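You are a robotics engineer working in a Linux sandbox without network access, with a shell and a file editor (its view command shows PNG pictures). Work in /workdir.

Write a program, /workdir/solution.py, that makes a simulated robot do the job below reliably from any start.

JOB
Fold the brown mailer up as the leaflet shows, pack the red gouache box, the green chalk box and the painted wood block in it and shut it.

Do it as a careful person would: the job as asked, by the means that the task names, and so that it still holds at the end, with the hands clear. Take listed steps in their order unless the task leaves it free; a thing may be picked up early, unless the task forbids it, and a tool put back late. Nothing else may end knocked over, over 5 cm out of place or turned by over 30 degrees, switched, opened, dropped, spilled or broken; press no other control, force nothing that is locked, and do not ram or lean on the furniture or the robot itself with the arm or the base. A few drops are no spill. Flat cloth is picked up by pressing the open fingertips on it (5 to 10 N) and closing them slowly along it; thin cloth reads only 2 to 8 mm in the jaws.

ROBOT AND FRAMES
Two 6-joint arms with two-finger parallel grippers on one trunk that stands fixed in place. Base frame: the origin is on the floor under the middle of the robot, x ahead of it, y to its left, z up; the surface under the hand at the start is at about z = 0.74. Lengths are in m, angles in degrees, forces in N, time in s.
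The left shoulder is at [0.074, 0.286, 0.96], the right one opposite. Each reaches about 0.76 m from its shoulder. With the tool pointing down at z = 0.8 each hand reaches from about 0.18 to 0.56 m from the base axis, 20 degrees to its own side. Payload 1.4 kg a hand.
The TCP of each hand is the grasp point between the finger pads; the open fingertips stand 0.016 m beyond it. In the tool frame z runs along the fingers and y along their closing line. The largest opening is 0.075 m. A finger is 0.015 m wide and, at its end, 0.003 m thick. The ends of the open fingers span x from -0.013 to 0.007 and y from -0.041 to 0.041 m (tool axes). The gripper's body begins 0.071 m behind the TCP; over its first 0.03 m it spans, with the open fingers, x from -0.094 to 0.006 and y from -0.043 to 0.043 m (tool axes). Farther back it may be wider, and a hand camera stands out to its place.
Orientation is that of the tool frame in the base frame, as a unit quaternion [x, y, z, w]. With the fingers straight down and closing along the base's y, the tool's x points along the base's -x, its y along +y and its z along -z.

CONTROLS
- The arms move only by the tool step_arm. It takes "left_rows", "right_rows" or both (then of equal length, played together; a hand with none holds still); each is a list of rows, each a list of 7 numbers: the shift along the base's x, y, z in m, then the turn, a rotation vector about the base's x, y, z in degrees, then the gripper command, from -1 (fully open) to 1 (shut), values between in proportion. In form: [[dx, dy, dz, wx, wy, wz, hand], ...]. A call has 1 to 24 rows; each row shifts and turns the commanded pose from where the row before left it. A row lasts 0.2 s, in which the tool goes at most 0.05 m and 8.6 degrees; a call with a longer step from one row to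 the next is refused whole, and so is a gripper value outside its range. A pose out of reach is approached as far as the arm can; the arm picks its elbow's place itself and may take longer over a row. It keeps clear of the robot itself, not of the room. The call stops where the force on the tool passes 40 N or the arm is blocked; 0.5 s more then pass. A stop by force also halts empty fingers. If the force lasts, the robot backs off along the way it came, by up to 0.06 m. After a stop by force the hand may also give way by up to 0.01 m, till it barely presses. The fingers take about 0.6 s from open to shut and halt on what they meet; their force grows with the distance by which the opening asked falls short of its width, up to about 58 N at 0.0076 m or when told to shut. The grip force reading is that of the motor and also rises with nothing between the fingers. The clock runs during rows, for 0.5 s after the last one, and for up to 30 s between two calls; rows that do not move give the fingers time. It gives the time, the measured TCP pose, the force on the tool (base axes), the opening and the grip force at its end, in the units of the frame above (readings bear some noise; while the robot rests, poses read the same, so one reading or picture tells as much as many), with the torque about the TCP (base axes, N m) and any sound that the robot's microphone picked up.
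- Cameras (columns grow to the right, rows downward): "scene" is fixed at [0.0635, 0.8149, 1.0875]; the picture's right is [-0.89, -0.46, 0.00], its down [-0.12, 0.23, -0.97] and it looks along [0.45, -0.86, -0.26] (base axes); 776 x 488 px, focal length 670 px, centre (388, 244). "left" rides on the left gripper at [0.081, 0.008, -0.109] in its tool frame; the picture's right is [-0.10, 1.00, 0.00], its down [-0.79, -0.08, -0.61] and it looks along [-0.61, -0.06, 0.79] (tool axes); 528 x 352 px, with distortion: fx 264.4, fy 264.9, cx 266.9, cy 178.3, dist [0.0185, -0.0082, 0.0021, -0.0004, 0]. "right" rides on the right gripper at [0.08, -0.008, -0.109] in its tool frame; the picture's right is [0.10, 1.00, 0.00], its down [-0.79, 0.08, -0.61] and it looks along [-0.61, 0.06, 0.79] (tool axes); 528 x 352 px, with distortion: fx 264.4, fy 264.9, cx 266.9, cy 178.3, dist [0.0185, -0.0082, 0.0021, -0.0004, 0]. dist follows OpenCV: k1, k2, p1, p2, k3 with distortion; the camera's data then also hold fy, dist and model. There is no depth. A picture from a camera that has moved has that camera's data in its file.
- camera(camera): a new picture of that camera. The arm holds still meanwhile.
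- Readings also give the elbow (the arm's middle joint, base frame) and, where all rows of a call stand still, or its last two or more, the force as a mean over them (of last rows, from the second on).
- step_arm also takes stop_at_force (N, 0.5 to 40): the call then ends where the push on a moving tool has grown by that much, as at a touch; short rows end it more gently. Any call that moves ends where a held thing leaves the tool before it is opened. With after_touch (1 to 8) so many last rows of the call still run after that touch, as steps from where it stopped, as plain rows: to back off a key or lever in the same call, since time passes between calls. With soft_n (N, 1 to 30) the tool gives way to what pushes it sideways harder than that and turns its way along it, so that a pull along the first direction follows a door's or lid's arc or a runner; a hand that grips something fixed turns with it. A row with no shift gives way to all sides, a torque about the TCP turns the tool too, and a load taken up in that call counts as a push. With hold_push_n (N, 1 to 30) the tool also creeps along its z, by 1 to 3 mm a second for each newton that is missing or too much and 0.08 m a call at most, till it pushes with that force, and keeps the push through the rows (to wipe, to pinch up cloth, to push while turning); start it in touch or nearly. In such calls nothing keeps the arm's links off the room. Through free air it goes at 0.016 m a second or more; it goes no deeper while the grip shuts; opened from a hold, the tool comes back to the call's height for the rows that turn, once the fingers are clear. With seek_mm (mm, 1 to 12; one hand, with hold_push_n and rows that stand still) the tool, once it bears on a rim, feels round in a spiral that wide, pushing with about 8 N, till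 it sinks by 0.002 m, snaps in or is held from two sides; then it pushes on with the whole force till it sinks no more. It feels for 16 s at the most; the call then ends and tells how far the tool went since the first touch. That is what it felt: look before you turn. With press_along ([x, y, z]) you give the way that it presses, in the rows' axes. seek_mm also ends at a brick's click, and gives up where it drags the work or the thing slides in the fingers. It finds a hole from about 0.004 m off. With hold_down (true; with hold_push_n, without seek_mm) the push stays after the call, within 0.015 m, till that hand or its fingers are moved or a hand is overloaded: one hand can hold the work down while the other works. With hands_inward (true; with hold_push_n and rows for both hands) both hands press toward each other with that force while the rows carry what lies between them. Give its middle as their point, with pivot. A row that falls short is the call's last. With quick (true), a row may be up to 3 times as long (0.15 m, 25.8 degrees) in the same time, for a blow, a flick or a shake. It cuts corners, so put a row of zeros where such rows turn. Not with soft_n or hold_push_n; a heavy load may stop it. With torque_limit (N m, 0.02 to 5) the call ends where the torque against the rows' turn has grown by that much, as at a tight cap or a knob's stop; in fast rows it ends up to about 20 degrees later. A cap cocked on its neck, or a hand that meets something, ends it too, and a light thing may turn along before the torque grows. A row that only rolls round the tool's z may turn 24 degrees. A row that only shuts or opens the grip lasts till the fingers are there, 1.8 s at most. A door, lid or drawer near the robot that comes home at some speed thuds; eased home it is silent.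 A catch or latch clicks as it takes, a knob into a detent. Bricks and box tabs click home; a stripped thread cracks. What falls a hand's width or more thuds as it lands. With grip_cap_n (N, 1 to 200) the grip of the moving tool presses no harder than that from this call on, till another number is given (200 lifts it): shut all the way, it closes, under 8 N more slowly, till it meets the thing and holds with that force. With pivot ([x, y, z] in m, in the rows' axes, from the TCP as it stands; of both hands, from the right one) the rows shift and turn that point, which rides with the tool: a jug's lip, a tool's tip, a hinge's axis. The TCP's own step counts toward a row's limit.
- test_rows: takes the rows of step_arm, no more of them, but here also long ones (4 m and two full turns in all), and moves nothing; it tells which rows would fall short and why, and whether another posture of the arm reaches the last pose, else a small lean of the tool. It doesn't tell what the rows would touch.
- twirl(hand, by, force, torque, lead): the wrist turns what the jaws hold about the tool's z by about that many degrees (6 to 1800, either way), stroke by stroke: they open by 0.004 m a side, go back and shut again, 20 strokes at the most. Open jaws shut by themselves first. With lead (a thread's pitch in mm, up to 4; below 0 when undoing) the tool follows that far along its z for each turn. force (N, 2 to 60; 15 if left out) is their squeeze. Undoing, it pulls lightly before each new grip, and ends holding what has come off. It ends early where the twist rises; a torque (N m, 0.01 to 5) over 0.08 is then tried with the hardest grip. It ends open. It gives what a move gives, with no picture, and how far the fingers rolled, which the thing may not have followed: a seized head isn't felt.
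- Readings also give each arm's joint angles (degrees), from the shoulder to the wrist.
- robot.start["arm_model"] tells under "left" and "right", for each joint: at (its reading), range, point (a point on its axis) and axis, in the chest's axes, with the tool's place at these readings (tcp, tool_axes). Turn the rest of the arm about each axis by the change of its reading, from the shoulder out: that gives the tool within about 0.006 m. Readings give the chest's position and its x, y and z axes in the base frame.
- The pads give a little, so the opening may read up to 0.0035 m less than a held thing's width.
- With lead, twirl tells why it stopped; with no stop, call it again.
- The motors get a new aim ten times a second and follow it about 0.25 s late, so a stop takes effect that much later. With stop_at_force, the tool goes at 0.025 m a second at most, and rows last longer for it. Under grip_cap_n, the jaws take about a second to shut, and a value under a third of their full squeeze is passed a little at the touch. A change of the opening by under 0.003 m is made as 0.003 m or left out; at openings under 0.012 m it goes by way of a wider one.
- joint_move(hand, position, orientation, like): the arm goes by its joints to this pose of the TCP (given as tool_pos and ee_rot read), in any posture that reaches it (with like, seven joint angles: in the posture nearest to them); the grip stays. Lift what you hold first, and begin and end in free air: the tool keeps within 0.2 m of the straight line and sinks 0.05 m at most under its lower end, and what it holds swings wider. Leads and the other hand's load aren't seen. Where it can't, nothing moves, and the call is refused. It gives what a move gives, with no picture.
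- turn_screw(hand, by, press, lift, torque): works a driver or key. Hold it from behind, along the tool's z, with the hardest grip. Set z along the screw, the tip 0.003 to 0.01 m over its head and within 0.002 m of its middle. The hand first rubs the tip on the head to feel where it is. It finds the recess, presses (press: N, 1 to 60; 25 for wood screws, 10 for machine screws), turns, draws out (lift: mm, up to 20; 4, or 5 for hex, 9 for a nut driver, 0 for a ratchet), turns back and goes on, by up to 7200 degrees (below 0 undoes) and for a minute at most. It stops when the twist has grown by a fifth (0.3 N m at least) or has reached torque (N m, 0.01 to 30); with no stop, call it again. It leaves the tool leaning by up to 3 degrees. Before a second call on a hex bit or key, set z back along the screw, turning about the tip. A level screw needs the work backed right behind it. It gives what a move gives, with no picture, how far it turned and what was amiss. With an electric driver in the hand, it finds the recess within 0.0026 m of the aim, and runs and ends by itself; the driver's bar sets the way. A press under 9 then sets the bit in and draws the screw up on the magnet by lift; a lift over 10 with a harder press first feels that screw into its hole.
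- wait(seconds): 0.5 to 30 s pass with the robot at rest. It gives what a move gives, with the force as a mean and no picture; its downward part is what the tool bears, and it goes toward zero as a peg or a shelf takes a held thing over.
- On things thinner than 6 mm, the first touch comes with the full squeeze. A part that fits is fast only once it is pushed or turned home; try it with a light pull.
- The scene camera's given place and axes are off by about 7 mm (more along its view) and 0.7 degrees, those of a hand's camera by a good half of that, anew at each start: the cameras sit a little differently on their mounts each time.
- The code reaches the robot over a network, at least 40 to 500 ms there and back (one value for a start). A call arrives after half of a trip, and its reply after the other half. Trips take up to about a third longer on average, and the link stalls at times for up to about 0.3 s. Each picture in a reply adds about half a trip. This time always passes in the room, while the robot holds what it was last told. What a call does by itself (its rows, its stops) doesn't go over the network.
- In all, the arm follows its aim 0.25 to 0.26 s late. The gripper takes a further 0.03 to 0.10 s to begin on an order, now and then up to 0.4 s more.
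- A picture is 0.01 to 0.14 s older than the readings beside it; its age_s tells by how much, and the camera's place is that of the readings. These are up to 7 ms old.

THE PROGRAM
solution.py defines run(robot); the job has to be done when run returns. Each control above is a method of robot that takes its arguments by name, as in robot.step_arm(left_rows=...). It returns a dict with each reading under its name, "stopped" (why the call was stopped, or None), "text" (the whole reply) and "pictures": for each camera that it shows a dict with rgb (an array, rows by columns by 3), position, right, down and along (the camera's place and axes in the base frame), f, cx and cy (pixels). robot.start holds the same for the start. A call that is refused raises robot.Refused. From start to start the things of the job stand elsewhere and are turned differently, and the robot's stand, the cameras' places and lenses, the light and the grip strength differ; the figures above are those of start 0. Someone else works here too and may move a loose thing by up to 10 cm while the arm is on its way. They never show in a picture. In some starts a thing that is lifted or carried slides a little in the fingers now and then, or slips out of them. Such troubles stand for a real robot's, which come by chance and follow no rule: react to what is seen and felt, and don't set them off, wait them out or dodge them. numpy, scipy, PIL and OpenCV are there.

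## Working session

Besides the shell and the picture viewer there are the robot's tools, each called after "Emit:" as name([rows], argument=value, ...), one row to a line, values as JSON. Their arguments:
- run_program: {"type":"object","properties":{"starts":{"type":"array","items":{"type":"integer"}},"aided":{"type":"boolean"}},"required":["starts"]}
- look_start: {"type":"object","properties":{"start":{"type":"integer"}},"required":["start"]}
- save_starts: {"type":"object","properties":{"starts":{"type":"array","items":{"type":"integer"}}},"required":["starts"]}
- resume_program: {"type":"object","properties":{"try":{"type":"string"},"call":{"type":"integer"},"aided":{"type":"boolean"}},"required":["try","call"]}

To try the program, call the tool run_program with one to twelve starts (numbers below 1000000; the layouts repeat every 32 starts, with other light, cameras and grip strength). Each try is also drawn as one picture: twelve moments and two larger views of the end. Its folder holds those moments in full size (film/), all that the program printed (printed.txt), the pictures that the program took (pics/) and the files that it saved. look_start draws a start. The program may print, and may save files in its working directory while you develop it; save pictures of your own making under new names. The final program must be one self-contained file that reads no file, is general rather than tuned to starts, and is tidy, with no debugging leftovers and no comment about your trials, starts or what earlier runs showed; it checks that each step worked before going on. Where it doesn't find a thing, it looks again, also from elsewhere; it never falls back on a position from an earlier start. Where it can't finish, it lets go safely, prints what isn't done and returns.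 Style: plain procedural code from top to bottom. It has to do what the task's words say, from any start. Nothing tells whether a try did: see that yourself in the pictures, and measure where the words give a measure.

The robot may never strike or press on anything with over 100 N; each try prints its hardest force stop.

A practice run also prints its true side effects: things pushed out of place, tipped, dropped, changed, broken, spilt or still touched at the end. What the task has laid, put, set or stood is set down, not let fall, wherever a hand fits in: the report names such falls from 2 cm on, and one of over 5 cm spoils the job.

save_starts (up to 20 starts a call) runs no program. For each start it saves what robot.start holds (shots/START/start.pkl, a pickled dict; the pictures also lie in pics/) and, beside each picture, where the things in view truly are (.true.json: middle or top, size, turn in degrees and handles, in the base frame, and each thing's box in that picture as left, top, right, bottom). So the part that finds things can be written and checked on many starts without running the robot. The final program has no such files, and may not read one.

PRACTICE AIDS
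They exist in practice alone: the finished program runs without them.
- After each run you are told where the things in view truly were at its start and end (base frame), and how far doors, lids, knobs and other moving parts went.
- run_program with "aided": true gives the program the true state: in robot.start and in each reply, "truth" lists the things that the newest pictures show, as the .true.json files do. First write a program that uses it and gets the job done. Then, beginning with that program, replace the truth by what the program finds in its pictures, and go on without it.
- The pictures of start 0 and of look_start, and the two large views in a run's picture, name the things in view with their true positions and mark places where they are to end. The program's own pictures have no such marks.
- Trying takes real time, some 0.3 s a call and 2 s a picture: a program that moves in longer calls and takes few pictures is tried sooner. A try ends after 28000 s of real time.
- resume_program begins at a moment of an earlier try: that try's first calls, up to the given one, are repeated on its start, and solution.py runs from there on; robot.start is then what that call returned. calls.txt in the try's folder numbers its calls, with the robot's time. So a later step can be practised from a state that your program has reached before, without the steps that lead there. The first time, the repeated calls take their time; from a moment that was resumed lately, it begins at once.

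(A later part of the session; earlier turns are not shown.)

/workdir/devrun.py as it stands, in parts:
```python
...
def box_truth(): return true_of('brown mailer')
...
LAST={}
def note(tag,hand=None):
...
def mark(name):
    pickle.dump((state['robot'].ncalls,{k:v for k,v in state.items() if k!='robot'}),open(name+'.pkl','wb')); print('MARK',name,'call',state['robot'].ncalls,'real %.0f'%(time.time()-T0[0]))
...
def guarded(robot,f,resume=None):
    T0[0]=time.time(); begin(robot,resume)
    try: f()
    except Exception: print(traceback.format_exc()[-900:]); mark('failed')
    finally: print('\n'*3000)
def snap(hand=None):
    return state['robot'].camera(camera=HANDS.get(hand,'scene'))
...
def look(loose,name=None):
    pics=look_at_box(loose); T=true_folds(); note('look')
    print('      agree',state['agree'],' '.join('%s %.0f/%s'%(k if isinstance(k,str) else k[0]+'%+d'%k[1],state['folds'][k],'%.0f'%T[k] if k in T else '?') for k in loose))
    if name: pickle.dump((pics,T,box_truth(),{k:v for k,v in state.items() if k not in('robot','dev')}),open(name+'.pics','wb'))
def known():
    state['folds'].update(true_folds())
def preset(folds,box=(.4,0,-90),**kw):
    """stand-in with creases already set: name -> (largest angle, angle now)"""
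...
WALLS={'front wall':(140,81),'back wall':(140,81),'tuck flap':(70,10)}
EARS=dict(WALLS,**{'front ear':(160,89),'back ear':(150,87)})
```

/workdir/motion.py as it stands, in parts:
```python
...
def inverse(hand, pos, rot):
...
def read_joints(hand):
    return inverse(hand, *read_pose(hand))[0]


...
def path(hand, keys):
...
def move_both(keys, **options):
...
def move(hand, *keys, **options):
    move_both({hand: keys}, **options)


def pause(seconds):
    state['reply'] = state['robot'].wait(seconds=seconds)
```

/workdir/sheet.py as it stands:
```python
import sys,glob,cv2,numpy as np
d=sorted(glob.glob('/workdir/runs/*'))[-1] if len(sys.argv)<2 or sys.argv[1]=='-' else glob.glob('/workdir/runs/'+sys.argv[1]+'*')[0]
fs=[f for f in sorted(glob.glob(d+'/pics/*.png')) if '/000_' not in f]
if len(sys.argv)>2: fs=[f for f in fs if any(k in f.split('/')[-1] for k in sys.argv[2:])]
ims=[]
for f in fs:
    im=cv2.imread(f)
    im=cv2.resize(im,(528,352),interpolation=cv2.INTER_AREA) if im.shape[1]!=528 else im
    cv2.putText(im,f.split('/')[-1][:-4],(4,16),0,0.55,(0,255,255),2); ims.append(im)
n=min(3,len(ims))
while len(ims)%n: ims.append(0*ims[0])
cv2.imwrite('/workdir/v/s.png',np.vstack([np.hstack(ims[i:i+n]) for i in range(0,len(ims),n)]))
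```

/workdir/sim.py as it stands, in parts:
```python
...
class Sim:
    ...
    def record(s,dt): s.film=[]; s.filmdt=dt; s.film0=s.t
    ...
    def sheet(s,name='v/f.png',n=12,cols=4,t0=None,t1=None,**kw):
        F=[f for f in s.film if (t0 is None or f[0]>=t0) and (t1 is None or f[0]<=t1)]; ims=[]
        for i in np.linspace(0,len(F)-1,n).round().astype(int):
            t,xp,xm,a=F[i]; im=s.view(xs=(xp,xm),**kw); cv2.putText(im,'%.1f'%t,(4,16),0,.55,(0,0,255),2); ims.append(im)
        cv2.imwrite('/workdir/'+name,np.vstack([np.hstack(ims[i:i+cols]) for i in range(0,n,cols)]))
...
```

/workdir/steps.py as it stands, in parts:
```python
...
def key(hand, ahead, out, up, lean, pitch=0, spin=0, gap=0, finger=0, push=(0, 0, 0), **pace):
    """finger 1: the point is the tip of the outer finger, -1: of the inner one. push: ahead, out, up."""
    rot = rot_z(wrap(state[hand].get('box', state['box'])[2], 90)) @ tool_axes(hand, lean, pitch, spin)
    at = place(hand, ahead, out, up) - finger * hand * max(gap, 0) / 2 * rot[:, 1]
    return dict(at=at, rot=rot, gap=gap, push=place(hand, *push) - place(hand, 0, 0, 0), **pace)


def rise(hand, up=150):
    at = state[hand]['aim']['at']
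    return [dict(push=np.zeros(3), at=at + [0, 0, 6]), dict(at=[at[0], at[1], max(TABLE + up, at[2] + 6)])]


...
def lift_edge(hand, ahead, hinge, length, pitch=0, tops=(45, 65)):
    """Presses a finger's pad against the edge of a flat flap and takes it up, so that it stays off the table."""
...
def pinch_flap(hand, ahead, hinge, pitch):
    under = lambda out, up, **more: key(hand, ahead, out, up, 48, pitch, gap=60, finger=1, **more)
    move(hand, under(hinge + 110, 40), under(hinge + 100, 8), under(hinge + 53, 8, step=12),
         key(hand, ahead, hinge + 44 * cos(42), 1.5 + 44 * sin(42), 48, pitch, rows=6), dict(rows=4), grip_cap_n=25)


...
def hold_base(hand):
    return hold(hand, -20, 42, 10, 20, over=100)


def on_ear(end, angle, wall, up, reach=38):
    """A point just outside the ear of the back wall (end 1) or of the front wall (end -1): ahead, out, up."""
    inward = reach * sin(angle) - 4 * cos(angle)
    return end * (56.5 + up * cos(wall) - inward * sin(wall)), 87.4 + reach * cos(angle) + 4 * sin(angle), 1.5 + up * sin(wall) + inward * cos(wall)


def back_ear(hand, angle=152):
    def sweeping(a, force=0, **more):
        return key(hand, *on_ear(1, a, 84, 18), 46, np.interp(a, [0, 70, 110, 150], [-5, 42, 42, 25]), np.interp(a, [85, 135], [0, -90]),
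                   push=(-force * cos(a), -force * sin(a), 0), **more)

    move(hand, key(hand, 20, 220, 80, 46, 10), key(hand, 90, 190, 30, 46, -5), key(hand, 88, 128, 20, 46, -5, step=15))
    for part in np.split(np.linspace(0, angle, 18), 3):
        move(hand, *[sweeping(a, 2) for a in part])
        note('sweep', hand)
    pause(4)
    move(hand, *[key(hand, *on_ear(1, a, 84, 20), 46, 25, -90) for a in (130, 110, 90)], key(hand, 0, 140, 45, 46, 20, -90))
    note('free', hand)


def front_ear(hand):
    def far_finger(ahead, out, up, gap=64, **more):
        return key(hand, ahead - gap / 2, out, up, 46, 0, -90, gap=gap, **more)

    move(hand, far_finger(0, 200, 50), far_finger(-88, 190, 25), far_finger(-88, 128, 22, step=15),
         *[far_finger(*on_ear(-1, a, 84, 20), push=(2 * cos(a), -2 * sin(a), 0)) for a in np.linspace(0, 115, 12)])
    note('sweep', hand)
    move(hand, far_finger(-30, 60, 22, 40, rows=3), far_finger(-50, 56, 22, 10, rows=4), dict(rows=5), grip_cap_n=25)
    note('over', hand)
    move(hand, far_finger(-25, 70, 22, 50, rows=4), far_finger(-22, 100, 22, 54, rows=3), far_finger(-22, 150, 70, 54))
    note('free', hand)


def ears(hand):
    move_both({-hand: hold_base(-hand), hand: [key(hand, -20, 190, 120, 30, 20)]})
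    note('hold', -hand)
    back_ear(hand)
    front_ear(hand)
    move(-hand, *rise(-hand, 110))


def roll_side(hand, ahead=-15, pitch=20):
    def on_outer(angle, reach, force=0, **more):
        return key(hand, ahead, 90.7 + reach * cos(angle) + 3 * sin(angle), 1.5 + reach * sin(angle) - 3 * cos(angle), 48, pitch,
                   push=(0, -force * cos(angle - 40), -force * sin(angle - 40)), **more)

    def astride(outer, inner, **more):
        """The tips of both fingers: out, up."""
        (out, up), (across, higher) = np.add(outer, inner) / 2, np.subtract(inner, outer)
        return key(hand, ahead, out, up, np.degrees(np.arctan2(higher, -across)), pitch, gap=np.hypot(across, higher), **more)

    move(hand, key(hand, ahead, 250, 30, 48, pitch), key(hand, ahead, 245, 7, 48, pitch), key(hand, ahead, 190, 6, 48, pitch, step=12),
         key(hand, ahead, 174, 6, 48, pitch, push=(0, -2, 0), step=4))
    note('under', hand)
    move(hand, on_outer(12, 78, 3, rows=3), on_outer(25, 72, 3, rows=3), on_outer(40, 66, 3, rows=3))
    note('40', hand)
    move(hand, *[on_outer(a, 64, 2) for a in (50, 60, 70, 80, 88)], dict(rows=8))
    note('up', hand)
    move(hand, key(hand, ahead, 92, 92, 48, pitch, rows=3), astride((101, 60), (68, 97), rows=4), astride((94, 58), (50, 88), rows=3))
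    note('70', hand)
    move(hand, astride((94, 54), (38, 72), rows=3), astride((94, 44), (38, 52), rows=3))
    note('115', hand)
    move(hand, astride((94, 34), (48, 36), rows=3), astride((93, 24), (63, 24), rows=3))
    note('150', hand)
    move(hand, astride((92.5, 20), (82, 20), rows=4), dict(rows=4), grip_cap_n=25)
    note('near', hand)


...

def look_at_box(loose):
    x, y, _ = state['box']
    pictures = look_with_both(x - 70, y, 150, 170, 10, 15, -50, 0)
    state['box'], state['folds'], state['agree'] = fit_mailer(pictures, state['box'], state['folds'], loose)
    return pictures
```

```bash
cd /workdir && cat > t4.py <<'E'
from devrun import *
s=preset(WALLS); hand=-1
move_both({-hand: hold_base(-hand), hand: [key(hand, -20, 190, 120, 30, 20)]})
def sweeping(a, force=0, **more):
    return key(hand, *on_ear(1, a, 84, 18), 46, np.interp(a, [0, 70, 110, 150], [-5, 42, 42, 25]), np.interp(a, [85, 135], [0, -90]),push=(-force * cos(a), -force * sin(a), 0), **more)
move(hand, key(hand, 20, 220, 80, 46, 10), key(hand, 90, 190, 30, 46, -5), key(hand, 88, 128, 20, 46, -5, step=15))
for a in np.linspace(0,152,18):
    move(hand,sweeping(a,2))
    if a>80: note('%d'%a,hand); print('    q',state[hand]['joints'],'read-aim',read_joints(hand)-state[hand]['joints'],'cmd-aim',inverse(hand,*state[hand]['command'])[0]-state[hand]['joints'])
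E
python3 t4.py
```

```text
  3   3 preset F=81 B=81 T=10  {}
 15  18 80     r e(0,-2,3) w1 F(-1,4,4) g0 B=88 rbe=89 box(-1,-2,-2)  {rf1|rbe 2 rf-1|rbe 3 lmotor|T 1}
    q [ 17.0816  38.2926 146.4894 -61.8382  71.6726  45.6134] read-aim [ 0.0755 -0.159   0.1142 -0.7332 -0.4307  0.287 ] cmd-aim [ 0.859   1.3215  0.9239 -1.9332 -0.2434  2.1454]
 16  19 89     r e(1,-2,5) w1 F(-1,2,2) g0 rbe=97  {rf1|rbe 2 rf-1|rbe 2}
    q [ 19.1282  37.2304 146.2986 -60.9338  73.3936  38.8334] read-aim [ 0.0602 -0.3885  0.3044 -0.9056 -0.2131  0.3931] cmd-aim [ 0.8196 -1.5396  0.0515  1.1221 -0.0713 -1.4191]
 17  20 98     r e(2,-4,7) w2 F(-2,2,3) g0 B=85 rbe=108  {rf1|rbe 2 rf-1|rbe 2}
    q [ 22.2599  35.5242 145.9116 -59.2988  76.0389  24.4771] read-aim [ 0.114  -0.4094 -0.0172 -1.0927 -0.6241  0.4061] cmd-aim [ 0.7662 -1.5934 -1.3002  0.7368  0.1033 -1.4079]
 18  22 107    r e(5,-4,9) w2 F(-2,2,3) g0 B=83 rbe=118 box(0,-1,-1)  {rf1|rbe 2 rf-1|rbe 3 rcamera|table 8}
    q [ 25.5256  34.5635 145.4344 -58.2465  78.8103  10.1531] read-aim [ 0.1762 -0.5842 -0.1781 -1.2028 -0.0575  0.4285] cmd-aim [ 0.7001 -1.6415 -1.4032  0.3829  0.2941 -1.4667]
 19  23 116    r e(9,-5,13) w3 F(-1,2,2) g0 B=80 rbe=129  {rf1|rbe 2 rf-1|rbe 2}
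    q [ 27.5262  33.4444 143.5812 -53.7767  78.448   -5.1822] read-aim [ 0.0883 -0.5993 -0.3375 -2.0891  0.1464  0.2731] cmd-aim [ 0.623  -1.6775 -1.482   0.077  -1.6369 -1.5971]
 20  24 125    r e(13,-6,16) w4 F(-1,2,2) g0 rbe=138 box(2,0,0)  {rf1|rbe 2 rf-1|rbe 2}
    q [ 28.7317  32.7626 141.3234 -48.5454  76.4842 -21.1087] read-aim [-0.1005 -0.7268 -0.5247 -2.47    0.0127 -0.0388] cmd-aim [ 0.5367 -1.7036 -1.5392 -0.1691 -2.1844 -1.774 ]
 21  25 134    r e(14,-6,17) w4 F(-1,2,4) g0 B=77 rbe=144 CLEAR44  {rf1|rbe 2 rf-1|rbe 2}
    q [ 29.4954  32.7132 139.3508 -44.1782  74.1374 -37.356 ] read-aim [-0.1396 -0.76   -0.5768 -2.7501  0.1756 -0.1312] cmd-aim [ 0.4434 -1.7214 -1.5766 -0.3363 -1.8811 -1.9544]
 22  26 143    r e(18,-5,19) w5 F(-1,1,2) g0 B=68 rbe=147 box(4,0,1)  {rf1|rbe 2 rf-1|rbe 1}
    q [ 28.4134  32.7396 135.8099 -37.8966  70.3748 -40.4405] read-aim [-0.2588 -0.7569 -0.6857 -3.2999  0.5145 -0.2607] cmd-aim [-0.2548 -1.5772 -1.5949 -0.4729 -1.5129 -2.0538]
 23  27 152    r e(20,-6,20) w5 F(0,0,0) g0 B=65 rbe=152  {rf1|rbe 2 rf-1|rbe 1}
    q [ 27.4662  33.2589 132.2794 -32.5611  67.4471 -41.8665] read-aim [-0.2396 -0.7214 -0.7727 -3.4642  0.4988 -0.4419] cmd-aim [-0.3554  1.1658 -1.6004 -0.556  -1.1605 -2.1315]
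```

```bash
cd /workdir && python3 - <<'E'
s=open('/workdir/steps.py').read()
a=s.index("def back_ear"); b=s.index("def front_ear")
s=s[:a]+'''def back_ear(hand, angle=152):
    def sweeping(a, force=0, **more):
        return key(hand, *on_ear(1, a, 82, 22), 46, np.interp(a, [0, 70], [-5, 35]), np.interp(a, [40, 110], [0, 35]),
                   push=(-force * cos(a), -force * sin(a), 0), **more)

    move(hand, key(hand, 20, 220, 80, 46, 10), key(hand, 92, 190, 30, 46, -5), key(hand, 90, 128, 22, 46, -5, step=15))
    for part in np.split(np.linspace(0, angle, 18), 3):
        move(hand, *[sweeping(a, 2) for a in part])
        note('sweep', hand)
    pause(4)
    move(hand, *[sweeping(a) for a in (130, 110, 90)], key(hand, 0, 150, 50, 46, 30, 20))
    note('free', hand)


def erect_back(hand):
    on_wing = lambda ahead, out=120, **more: key(hand, ahead, out, 115, 55, -5, **more)
    move(hand, key(hand, 40, 230, 110, 50), on_wing(150, 190), on_wing(150), on_wing(56, step=10), dict(rows=3))
    note('erect', hand)
    move(hand, on_wing(100, step=8), on_wing(100, 200))
    note('free', hand)


'''+s[b:]
a=s.index("def roll_side"); b=s.index("def look_at_box")
s=s[:a]+'''def raise_side(hand, ahead=-15, pitch=20):
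    def holding_inner(outer, slope, gap=0, beyond=0, pull=2):
        out, up = 90.7 + 76 * cos(outer) + (44 + beyond) * cos(slope), 1.5 + 76 * sin(outer) + (44 + beyond) * sin(slope)
        return key(hand, ahead, out, up, 90 - slope, pitch, gap=gap, push=(0, pull * cos(outer), pull * sin(outer)))

    pinch_flap(hand, ahead, 165, pitch)
    note('pinch', hand)
    move(hand, *[holding_inner(*shape) for shape in np.linspace((0, 42), (82, 82), 13)[1:]])
    note('up', hand)
    pause(2)
    move(hand, *[holding_inner(*shape, pull=1) for shape in np.linspace((82, 82), (42, 55), 6)[1:]],
         dict(holding_inner(42, 55, 40, pull=0), rows=4), holding_inner(42, 55, 40, 45, 0))
    note('let go', hand)


def roll_side(hand, ahead=-15, pitch=20):
    def on_outer(angle, reach, force=0, **more):
        return key(hand, ahead, 90.7 + reach * cos(angle) + 3 * sin(angle), 1.5 + reach * sin(angle) - 3 * cos(angle), 48, pitch,
                   push=(0, -force * sin(angle), force * cos(angle)), **more)

    def on_crest(angle, reach=16, force=5, **more):
        return key(hand, ahead, 90.7 - reach * sin(angle) + 3 * cos(angle), 70.6 + reach * cos(angle) + 3 * sin(angle), 48, pitch,
                   push=(0, -force * cos(angle + 20), -force * sin(angle + 20)), **more)

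    def astride(outer, inner, **more):
        """The tips of both fingers: out, up."""
        (out, up), (across, higher) = np.add(outer, inner) / 2, np.subtract(inner, outer)
        return key(hand, ahead, out, up, np.degrees(np.arctan2(higher, -across)), pitch, gap=np.hypot(across, higher), **more)

    move(hand, key(hand, ahead, 240, 70, 48, pitch), key(hand, ahead, 215, 25, 48, pitch), key(hand, ahead, 160, 25, 48, pitch, step=15),
         *[on_outer(a, 64, 1) for a in (30, 40, 50, 60, 70, 80, 88)])
    note('up', hand)
    move(hand, on_crest(-20, force=0, rows=3), on_crest(0, force=2, rows=3), on_crest(20, rows=3))
    note('20', hand)
    move(hand, on_crest(45, rows=4))
    note('45', hand)
    move(hand, on_crest(70, rows=3), on_crest(85, rows=3))
    note('85', hand)
    pause(3)
    move(hand, on_crest(45, force=0, rows=3), on_crest(20, 30, force=0, rows=3))
    note('eased', hand)
    move(hand, astride((97, 60), (62, 95), rows=4), astride((94, 58), (50, 88), rows=3))
    note('70', hand)
    move(hand, astride((94, 54), (38, 72), rows=3), astride((94, 44), (38, 52), rows=3))
    note('115', hand)
    move(hand, astride((94, 34), (48, 36), rows=3), astride((93, 24), (63, 24), rows=3))
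    note('150', hand)
    move(hand, astride((92.5, 20), (82, 20), rows=4), dict(rows=4), grip_cap_n=25)
    note('near', hand)


def side(hand):
    move_both({-hand: hold_base(-hand), hand: [key(hand, -29, 220, 120, 15, 20, gap=60)]})
    note('hold', -hand)
    lift_edge(hand, -29, 165, 72.5, 10, (48, 75))
    raise_side(hand)


'''+s[b:]
open('/workdir/steps.py','w').write(s)
E
cat > t2.py <<'E'
from devrun import *
s=preset(WALLS); s.record(.4); t0=s.t
try:
    ears(1); t=s.t; state['box']=box_truth(); ears(-1); state['box']=box_truth(); move(1,*hold_base(1)); erect_back(-1)
except Trouble as e: print(e); t=s.t
E
cat > t3.py <<'E'
from devrun import *
s=preset(EARS); s.record(.2); t0=s.t
try:
    side(1); t0=s.t; roll_side(1)
except Trouble as e: print(e)
s.sheet(az=180,el=8,dist=.42,at=(.4,.11,.81),n=12,t0=t0+3)
E
python3 t2.py & python3 t3.py > /tmp/o3; wait; cat /tmp/o3
```

```text
  3   3 preset F=81 B=81 T=10  {}
  4   7 hold   r e(-3,-2,2) w0 F(-3,2,27) g0  {rf1|base 14 rf-1|base 14}
  6  12 sweep  l e(-4,-1,0) w1 F(1,2,0) g0 B=89 lbe=52  {lf-1|lbe 2 lf1|lbe 2}
  7  14 sweep  l e(1,0,1) w0 F(0,2,0) g0 B=83 lbe=101  {lf1|lbe 2 lf-1|lbe 2}
  8  16 sweep  l e(9,3,5) w2 F(-1,1,4) g0 B=65 lbe=146  {lf1|lbe 2 lf-1|lbe 2}
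 10  21 free   l e(2,3,2) w1 F(0,0,0) g0 B=74 lbe=84 box(2,0,-1)  {lf1|lbe 2 lf-1|lbe 2}
 12  30 sweep  l e(-5,2,-1) w1 F(0,3,1) g64 F=90 lfe=124  {lf1|lfe 4 rf-1|F 3}
 13  33 over   l e(5,6,-2) w2 F(0,3,3) g10 F=88 lfe=167 box(3,0,-1)  {lf1|lfe 5 lf-1|F 6}
 14  35 free   l e(4,1,3) w1 F(0,0,0) g54 F=79 lfe=90  {lf1|lfe 3 lf-1|F 2}
 17  43 hold   l e(-1,0,2) w0 F(-4,3,30) g0 box(0,0,0)  {lf1|base 29 lf-1|base 2}
 19  48 sweep  r e(-5,-1,2) w1 F(1,2,-3) g0 B=90 rbe=53  {rf1|rbe 2 rf-1|rbe 2 lmotor|T 0}
 20  50 sweep  r e(-1,-3,3) w1 F(-2,2,2) g0 B=87 rbe=106  {rf1|rbe 2 rf-1|rbe 2 lmotor|T 1}
 21  52 sweep  r e(14,0,14) w4 F(-1,2,2) g0 B=65 rbe=150 box(1,0,0)  {rf1|rbe 2 rf-1|rbe 2}
 23  57 free   r e(2,2,1) w1 F(0,0,0) g0 B=76 rbe=85 box(5,2,2)  {rf1|rbe 2 rf-1|rbe 4}
 25  66 sweep  r e(0,1,1) w1 F(0,3,2) g64 F=89 B=81 rfe=124 box(7,2,2)  {rf-1|rfe 4 lf1|F 5}
 26  69 over   r e(10,5,0) w2 F(0,2,4) g10 F=87 rfe=168  {rf-1|rfe 5 rf1|F 5}
 27  71 free   r e(4,1,3) w1 F(0,0,0) g54 F=78 rfe=91  {rf1|F 2 rf-1|rfe 3}
a place is out of reach of the right arm [ 537. -196.  854.] [ -4.  82.  14.  97.  37. -14.] -22.58586107339727
  3   3 preset F=81 B=81 T=10 rbe=87 rfe=89 lbe=87 lfe=89  {}
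  4   7 hold   r e(-3,-2,2) w0 F(-2,2,25) g0  {rf1|base 13 rf-1|base 13}
  6  15 top    l e(-1,3,-1) w1 F(-1,6,2) g60 B=75 lO=6 lt=18 lI=16  {lf1|table 15 lf1|lI 9}
  9  26 top    l e(-1,4,-3) w1 F(-1,3,2) g60 lO=2 lt=50 box(1,0,0)  {lf1|lI 20 lf1|table 19}
 10  28 set    l e(0,3,0) w1 F(0,0,0) g60 lO=0 lt=19 lI=2  {lf1|lI 3}
 11  32 pinch  l e(-1,-3,1) w0 F(0,-2,-1) g3 B=73 lt=32 lI=9  {lf1|lI 13 lf-1|lI 14}
 12  35 up     l e(-5,10,-8) w3 F(0,1,-3) g3 lO=71 lt=14 lI=-1 box(0,2,1)  {lf1|lI 8 lf-1|lI 8}
 14  40 let go l e(3,1,3) w1 F(0,0,0) g40 lO=36 lt=17 lI=2  {lf1|lI 9 lf-1|lI 8}
 15  44 up     l e(0,3,-2) w1 F(-2,3,1) g0 lbe=89 lO=88 lt=20  {lf-1|lI 0 lf-1|lO 3 lf-1|lt 0}
 16  46 20     l e(0,2,-5) w2 F(1,3,1) g0 lbe=94 lfe=92 lO=91 lt=25  {lf-1|lO 3 lf-1|lt 5 lf-1|lI 4}
 17  48 45     l e(0,4,-3) w1 F(-3,4,7) g0 lbe=100 lfe=106 lO=93 lt=35 lI=4  {lf-1|lI 6 lf1|lI 4}
 18  50 85     l e(0,4,4) w1 F(-4,5,12) g0 F=77 lbe=112 lfe=116 lO=96 lt=43  {lf1|lI 13 lf-1|lI 5}
 20  54 eased  l e(1,2,-1) w1 F(1,1,0) g0 F=75 lbe=89 lfe=92 lO=86 lt=30  {lf1|lI 14 lf-1|lI 2}
 21  56 70     l e(2,3,2) w1 F(-3,2,3) g53 lbe=110 lfe=110 lO=95 lt=49 lI=13  {lf-1|lI 3}
 22  58 115    l e(4,5,15) w1 F(-2,4,10) g56 lt=44 lI=58 box(2,2,0)  {lf-1|lI 9}
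 23  60 150    l e(5,-2,32) w2 F(3,4,2) g35 lbe=92 lfe=92 lO=90 lt=26 lI=102 CLEAR40  {lf-1|lI 24 lf1|lO 27}
 24  62 near   l e(5,-7,36) w2 F(-9,6,26) g30 lbe=90 lfe=89 lI=108 CLEAR43  {lf1|lO 27 lf-1|lI 34 lf1|lt 4}
```

```bash
cd /workdir && python3 - <<'E'
from devrun import *
state['box']=np.array([400,0,-90.]); state[1]={}; state[-1]={}
for up in (115,90):
  for ahead in (150,120):
    for lean in (40,55,70):
        print(up,ahead,lean,[[round(inverse(1,k['at']-16*k['rot'][:,2],k['rot'])[1]) for out in (190,120) for k in [key(1,ahead,out,up,lean,p)]] for p in (0,10,20,30)])
E
```

```text
115 150 40 [[-10, -6], [33, 40], [50, 54], [54, 59]]
115 150 55 [[-12, 2], [33, 35], [35, 40], [39, 46]]
115 150 70 [[-24, 5], [18, 20], [21, 26], [27, 35]]
115 120 40 [[15, 23], [39, 47], [50, 54], [54, 60]]
115 120 55 [[12, 29], [33, 35], [35, 40], [39, 46]]
115 120 70 [[-2, 18], [18, 21], [21, 26], [27, 35]]
90 150 40 [[-5, -1], [37, 45], [50, 54], [54, 59]]
90 150 55 [[-9, 5], [33, 35], [35, 40], [39, 46]]
90 150 70 [[-23, 5], [18, 20], [21, 26], [27, 35]]
90 120 40 [[19, 28], [44, 51], [50, 54], [54, 60]]
90 120 55 [[16, 33], [33, 35], [35, 40], [39, 46]]
90 120 70 [[1, 18], [18, 21], [21, 26], [27, 35]]
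```

```bash
cd /workdir && sed -i 's/key(hand, ahead, out, 115, 55, -5, \*\*more)/key(hand, ahead, out, 112, 58, 12, **more)/; s/on_wing = lambda ahead, out=120/on_wing = lambda ahead, out=115/; s/key(hand, 40, 230, 110, 50), on_wing(150, 190)/key(hand, 40, 230, 110, 50, 10), on_wing(150, 190)/' steps.py && cat >> devrun.py <<'E'
def full(tag='full',cams=(None,1,-1)):
    T={}
    for c in cams:
        for t in snap(c).get('truth') or []: T[t['name']]=t
    state['reply']['truth']=list(T.values()); LAST.clear(); note(tag)
E
cat > t4.py <<'E'
from devrun import *
s=preset(dict(EARS,**{'back wall':(140,62)})); move(1,*hold_base(1)); erect_back(-1)
E
python3 t4.py; cat > solution.py <<'E'
import sys; sys.path.insert(0,'/workdir')
from devrun import *
def go():
    W={'front':10,'back':10}
    state['box']=box_truth(); ears(1); known(); look(W,'ears1'); full(); ears(-1); known(); look(W,'ears2'); full(); mark('ears')
    move(1,*hold_base(1)); erect_back(-1); move(1,*rise(1,110)); known(); look(W,'ears3'); full(); mark('erect')
    side(1); full(cams=(None,)); mark('raised'); roll_side(1); full(cams=(None,))
def run(robot): guarded(robot,go,('029_start15','box'))
E
```

```text
  3   3 preset F=81 B=61 T=10 rbe=87 rfe=89 lbe=87 lfe=89  {}
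  6  14 erect  r e(8,3,3) w2 F(1,1,2) g0 B=89 Lid=3 T=8 rW=8 box(2,0,0)  {rf1|rW 3 lmotor|T 1}
  7  16 free   r e(1,5,0) w1 F(0,0,0) g0 B=59 Lid=0 rW=1  {lmotor|T 1 rf1|rW 2}
```

Emit:
resume_program(try="runs/029_start15", call=112, aided=true)

```text
start 15: the program ran to its end; ended at 388 s after 70 calls; force stops 0; side effects: order box is still touched; order box left side is still touched; order box left inner is still touched; picture: runs/030_start15/film.png
truly, at the start (base frame, m): brown mailer middle [0.4, -0.052, 0.741], turned -86.0 degrees; red gouache box middle [0.382, -0.353, 0.748], turned -162.0 degrees; brown mailer inside top [0.404, -0.051, 0.743], turned -86.0 degrees; green chalk box middle [0.55, -0.374, 0.748], turned -155.0 degrees; painted wood block middle [0.47, 0.342, 0.748], turned 14.0 degrees; brown mailer left front ear middle [0.303, 0.055, 0.741], turned to -0.0 degrees (shut 90.0, open 0.0); brown mailer left outer wall middle [0.391, 0.074, 0.741], turned to -0.0 degrees (shut 90.0, open 0.0); brown mailer left wall top middle [0.389, 0.111, 0.741], turned to 0.0 degrees (shut 90.0, open 0.0); brown mailer left inner wall middle [0.386, 0.149, 0.741], turned to 0.0 degrees (shut 90.0, open 0.0); brown mailer front wall middle [0.309, -0.058, 0.741], turned to 0.0 degrees (shut 90.0, open 0.0); brown mailer left back ear middle [0.482, 0.067, 0.741], turned to 0.0 degrees (shut 90.0, open 0.0); brown mailer right front ear middle [0.318, -0.17, 0.741], turned to -0.0 degrees (shut 90.0, open 0.0); brown mailer back wall middle [0.491, -0.045, 0.741], turned to -0.0 degrees (shut 90.0, open 0.0); brown mailer right outer wall middle [0.408, -0.177, 0.741], turned to -0.0 degrees (shut 90.0, open 0.0);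 brown mailer left lid wing middle [0.573, 0.065, 0.741], turned to 0.0 degrees (shut 90.0, open 0.0); brown mailer right wall top middle [0.411, -0.215, 0.741], turned to 0.0 degrees (shut 90.0, open 0.0)
truly, at the end (base frame, m): brown mailer middle [0.395, -0.007, 0.741], turned -91.0 degrees; red gouache box middle [0.382, -0.353, 0.748], turned -162.0 degrees; brown mailer inside top [0.399, -0.007, 0.743], turned -91.0 degrees; green chalk box middle [0.55, -0.374, 0.748], turned -155.0 degrees; painted wood block middle [0.47, 0.342, 0.748], turned 14.0 degrees; brown mailer left inner wall middle [0.396, 0.051, 0.803], turned to 105.0 degrees (shut 90.0, open 0.0); brown mailer left wall top middle [0.397, 0.082, 0.814], turned to 9.2 degrees (shut 90.0, open 0.0); brown mailer left outer wall middle [0.397, 0.083, 0.776], turned to 90.9 degrees (shut 90.0, open 0.0); brown mailer left front ear middle [0.35, 0.081, 0.782], turned to 91.6 degrees (shut 90.0, open 0.0); brown mailer right front ear middle [0.347, -0.096, 0.782], turned to 84.9 degrees (shut 90.0, open 0.0); brown mailer front wall middle [0.325, -0.006, 0.773], turned to 65.8 degrees (shut 90.0, open 0.0); brown mailer left back ear middle [0.455, 0.079, 0.783], turned to 91.1 degrees (shut 90.0, open 0.0); brown mailer right outer wall middle [0.393, -0.132, 0.742], turned to 0.2 degrees (shut 90.0, open 0.0); brown mailer back wall middle [0.474, -0.008, 0.768], turned to 50.5 degrees (shut 90.0, open 0.0); brown mailer right back ear middle [0.465, -0.12, 0.772], turned to 16.6 degrees (shut 90.0, open 0.0); brown mailer right wall top middle [0.392, -0.17, 0.742], turned to -0.0 degrees (shut 90.0, open 0.0)
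truly, parts that move: brown mailer left front ear turns from 90 (shut) to 0 (open) degrees: -0 at the start, -6.2 to 169.8 on the way, 91.6 at the end; brown mailer left outer wall turns from 90 (shut) to 0 (open) degrees: -0 at the start, -0 to 103 on the way, 90.9 at the end; brown mailer left wall top turns from 90 (shut) to 0 (open) degrees: 0 at the start, -0.1 to 15.8 on the way, 9.2 at the end; brown mailer left inner wall turns from 90 (shut) to 0 (open) degrees: 0 at the start, -0.1 to 105 on the way, 105 at the end; brown mailer front wall turns from 90 (shut) to 0 (open) degrees: 0 at the start, 0 to 138 on the way, 65.8 at the end; brown mailer left back ear turns from 90 (shut) to 0 (open) degrees: 0 at the start, -0.6 to 109.5 on the way, 91.1 at the end; brown mailer right front ear turns from 90 (shut) to 0 (open) degrees: -0 at the start, -0.8 to 168.2 on the way, 84.9 at the end; brown mailer back wall turns from 90 (shut) to 0 (open) degrees: -0 at the start, -0 to 91.1 on the way, 50.5 at the end
```

```bash
cd /workdir && ./last
```

```text
/workdir/runs/030_start15
113 233 hold   r e(-2,4,0) w1 F(-1,3,23) g0 F=81 B=76
115 237 sweep  l e(-22,-5,-8) w5 F(2,0,-2) g0 lbe=21
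116 239 sweep  l e(-3,-6,2) w1 F(1,1,2) g0
117 241 sweep  l e(11,0,7) w2 F(-2,1,1) g0 lbe=19
119 248 free   l e(6,0,4) w2 F(1,-1,-1) g0
121 256 sweep  l e(-2,-4,1) w1 F(-1,1,2) g64 lfe=125 F=76 B=75
122 259 over   l e(2,2,-3) w1 F(2,0,0) g10 lfe=170 F=89
123 262 free   l e(9,-2,1) w2 F(-1,-1,-1) g53 F=76 lfe=87
127 266 look   box(-1,-6,-1)
      agree 398 front 80/76 back 74/?
130 266 full   lfe=87 lbe=19 box(-1,-6,-1)
131 272 hold   l e(-2,3,-3) w1 F(0,0,22) g0 F=76 B=75
133 276 sweep  r e(-22,-2,-9) w5 F(1,1,-3) g0 rbe=17 B=78
134 278 sweep  r e(-2,-3,0) w1 F(0,0,2) g0
135 280 sweep  r e(13,2,7) w2 F(-2,1,0) g0
137 286 free   r e(9,2,4) w2 F(1,1,-2) g0
139 295 sweep  r e(-2,-1,0) w1 F(-1,1,2) g64 rfe=119
140 298 over   r e(3,2,-2) w2 F(2,0,1) g10 rfe=168 F=89
141 301 free   r e(7,1,3) w2 F(-1,-1,-1) g54 F=77 rfe=85
145 305 look   box(-1,-5,-1)
      agree 387 front 78/? back 78/?
148 305 full   rfe=85 lfe=87 rbe=17 lbe=19 box(-1,-5,-1)
MARK ears call 148 real 332
151 318 erect  r e(4,2,-4) w1 F(4,2,-1) g0 rW=9 F=77 B=91
152 321 free   r e(3,1,-1) w1 F(-4,-1,1) g0 B=80 rW=2
156 325 look  
      agree 388 front 78/? back 80/?
159 325 full   rfe=85 lfe=87 rbe=17 lbe=19 box(-1,-4,-1)
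MARK erect call 159 real 413
160 331 hold   r e(-2,3,0) w1 F(-1,2,23) g0 F=77 B=80
162 339 top    l e(-1,0,-4) w1 F(0,5,0) g61 lI=30 lt=16
165 349 top    l e(-1,-5,-8) w2 F(-2,3,1) g60 lI=63 lO=3
166 351 set    l e(-3,5,-4) w1 F(3,0,-1) g60 lI=29 lt=3 lO=0
167 356 pinch  l e(-2,-1,-3) w1 F(2,1,-1) g13 lO=2
168 359 up     l e(-3,7,-10) w2 F(-3,1,-5) g2 lI=10 lt=0 lO=75 B=40 lbe=77
170 365 let go l e(3,-2,3) w2 F(-1,-1,-1) g40 lI=21 B=52 lO=35
171 365 full   rfe=85 F=77 lI=21 B=52 rbe=17 lfe=87 lO=35 lbe=46 box(-2,-3,0)
MARK raised call 171 real 604
172 369 up     l e(-4,2,-4) w2 F(-1,2,-2) g0 lt=4 lfe=89 lO=88 lI=27 lbe=88 B=48
173 371 20     l e(-1,0,-4) w2 F(0,2,0) g0 lt=6 lI=30 lfe=94 lO=91 lbe=92
174 373 45     l e(-1,1,-4) w2 F(-3,3,7) g0 lt=9 lI=34 lfe=116 lO=95 lbe=98
175 375 85     l e(-1,-1,2) w2 F(-3,1,10) g0 lt=12 lI=36 lO=102 F=73 lfe=146 lbe=108
177 380 eased  l e(-4,0,-2) w1 F(0,0,-3) g0 lI=31 lt=6 F=66 lfe=89 lO=89 lbe=89 B=50
178 382 70     l e(1,-3,3) w2 F(-1,0,0) g53 lt=12 lI=52 lfe=104 lO=96 lbe=99
179 384 115    l e(3,-6,6) w2 F(-3,1,5) g56 lI=86 lt=15 lfe=116 lO=99 lbe=104
180 386 150    l e(3,-13,29) w4 F(-7,7,20) g49 lI=100 lt=10 lfe=102 lO=95 lbe=97
181 388 near   l e(4,-15,33) w4 F(-5,2,20) g47 lI=105 lO=91 lfe=92 lbe=91
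182 388 full   lI=105 lt=9 lO=91 lfe=92 rfe=85 F=66 lbe=91 B=50 rbe=17 box(-2,-3,0)
```

```bash
cd /workdir
cat > solution.py <<'E'
import sys; sys.path.insert(0,'/workdir')
from devrun import *
def go():
    state['box']=box_truth(); hand=1
    move_both({-hand: hold_base(-hand), hand: [key(hand, -20, 190, 120, 30, 20)]})
    def sweeping(a, force=0, **more):
        return key(hand, *on_ear(1, a, 82, 22), 46, np.interp(a, [0, 70], [-5, 35]), np.interp(a, [40, 110], [0, 35]), push=(-force * cos(a), -force * sin(a), 0), **more)
    move(hand, key(hand, 20, 220, 80, 46, 10), key(hand, 92, 190, 30, 46, -5), key(hand, 90, 128, 22, 46, -5, step=15)); note('start',hand); snap(1); snap()
    for a in (0,12,24,36,48,60):
        move(hand,sweeping(a,2,rows=2)); note('%d'%a,hand); snap(1)
        if a==24: snap()
def run(robot): guarded(robot,go,('029_start15','box'))
E
```

```text
(no output)
```

Emit:
resume_program(try="runs/029_start15", call=112, aided=true)

```text
start 15: the program ran to its end; ended at 243 s after 17 calls; force stops 0; side effects: order box is still touched; picture: runs/031_start15/film.png
truly, at the start (base frame, m): brown mailer middle [0.4, -0.052, 0.741], turned -86.0 degrees; red gouache box middle [0.382, -0.353, 0.748], turned -162.0 degrees; brown mailer inside top [0.404, -0.051, 0.743], turned -86.0 degrees; green chalk box middle [0.55, -0.374, 0.748], turned -155.0 degrees; painted wood block middle [0.47, 0.342, 0.748], turned 14.0 degrees; brown mailer left front ear middle [0.303, 0.055, 0.741], turned to -0.0 degrees (shut 90.0, open 0.0); brown mailer left outer wall middle [0.391, 0.074, 0.741], turned to -0.0 degrees (shut 90.0, open 0.0); brown mailer left wall top middle [0.389, 0.111, 0.741], turned to 0.0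 degrees (shut 90.0, open 0.0); brown mailer left inner wall middle [0.386, 0.149, 0.741], turned to 0.0 degrees (shut 90.0, open 0.0); brown mailer front wall middle [0.309, -0.058, 0.741], turned to 0.0 degrees (shut 90.0, open 0.0); brown mailer left back ear middle [0.482, 0.067, 0.741], turned to 0.0 degrees (shut 90.0, open 0.0); brown mailer right front ear middle [0.318, -0.17, 0.741], turned to -0.0 degrees (shut 90.0, open 0.0); brown mailer back wall middle [0.491, -0.045, 0.741], turned to -0.0 degrees (shut 90.0, open 0.0); brown mailer right outer wall middle [0.408, -0.177, 0.741], turned to -0.0 degrees (shut 90.0, open 0.0); brown mailer left lid wing middle [0.573, 0.065, 0.741], turned to 0.0 degrees (shut 90.0, open 0.0); brown mailer right wall top middle [0.411, -0.215, 0.741], turned to 0.0 degrees (shut 90.0, open 0.0)
truly, at the end (base frame, m): brown mailer middle [0.396, -0.008, 0.741], turned -91.0 degrees; red gouache box middle [0.382, -0.353, 0.748], turned -162.0 degrees; brown mailer inside top [0.4, -0.009, 0.743], turned -91.0 degrees; green chalk box middle [0.55, -0.374, 0.748], turned -155.0 degrees; painted wood block middle [0.47, 0.342, 0.748], turned 14.0 degrees; brown mailer left outer wall middle [0.399, 0.117, 0.742], turned to 0.1 degrees (shut 90.0, open 0.0); brown mailer left back ear middle [0.455, 0.099, 0.777], turned to 32.3 degrees (shut 90.0, open 0.0); brown mailer front wall middle [0.334, -0.007, 0.775], turned to 80.6 degrees (shut 90.0, open 0.0); brown mailer left wall top middle [0.4, 0.155, 0.742], turned to -0.1 degrees (shut 90.0, open 0.0); brown mailer left front ear middle [0.336, 0.106, 0.774], turned to -0.8 degrees (shut 90.0, open 0.0); brown mailer right front ear middle [0.331, -0.119, 0.774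], turned to -0.8 degrees (shut 90.0, open 0.0); brown mailer right outer wall middle [0.393, -0.134, 0.742], turned to 0.2 degrees (shut 90.0, open 0.0); brown mailer left inner wall middle [0.401, 0.192, 0.742], turned to -0.1 degrees (shut 90.0, open 0.0); brown mailer back wall middle [0.466, -0.01, 0.773], turned to 67.3 degrees (shut 90.0, open 0.0); brown mailer right back ear middle [0.463, -0.123, 0.772], turned to -0.6 degrees (shut 90.0, open 0.0); brown mailer right wall top middle [0.392, -0.172, 0.742], turned to -0.0 degrees (shut 90.0, open 0.0)
truly, parts that move: brown mailer left front ear turns from 90 (shut) to 0 (open) degrees: -0 at the start, -0.8 to -0 on the way, -0.8 at the end; brown mailer left outer wall turns from 90 (shut) to 0 (open) degrees: -0 at the start, -0 to 0.1 on the way, 0.1 at the end; brown mailer left wall top turns from 90 (shut) to 0 (open) degrees: 0 at the start, -0.1 to 0 on the way, -0.1 at the end; brown mailer left inner wall turns from 90 (shut) to 0 (open) degrees: 0 at the start, -0.1 to 0 on the way, -0.1 at the end; brown mailer front wall turns from 90 (shut) to 0 (open) degrees: 0 at the start, 0 to 80.6 on the way, 80.6 at the end; brown mailer left back ear turns from 90 (shut) to 0 (open) degrees: 0 at the start, -0.6 to 68.1 on the way, 32.3 at the end; brown mailer right front ear turns from 90 (shut) to 0 (open) degrees: -0 at the start, -0.8 to -0 on the way, -0.8 at the end; brown mailer back wall turns from 90 (shut) to 0 (open) degrees: -0 at the start, -0 to 79.3 on the way, 67.3 at the end
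```

```bash
cd /workdir && ./last; python3 sheet.py
```

```text
/workdir/runs/031_start15
114 236 start  l e(-6,-2,-4) w1 F(0,0,-2) g0 F=81 B=76
117 237 0      l e(-8,0,-6) w3 F(5,2,-2) g0 lbe=21
119 238 12     l e(-11,1,-7) w3 F(4,2,-1) g0 lbe=36 B=79
121 239 24     l e(-15,0,-8) w4 F(3,1,-2) g0 lbe=49
124 241 36     l e(-14,-2,-7) w4 F(2,2,-2) g0 lbe=59
126 242 48     l e(-19,-3,-9) w4 F(1,1,-1) g0 lbe=68 B=75
128 243 60     l e(-18,-7,-7) w4 F(3,0,-2) g0 lbe=32 B=67
```

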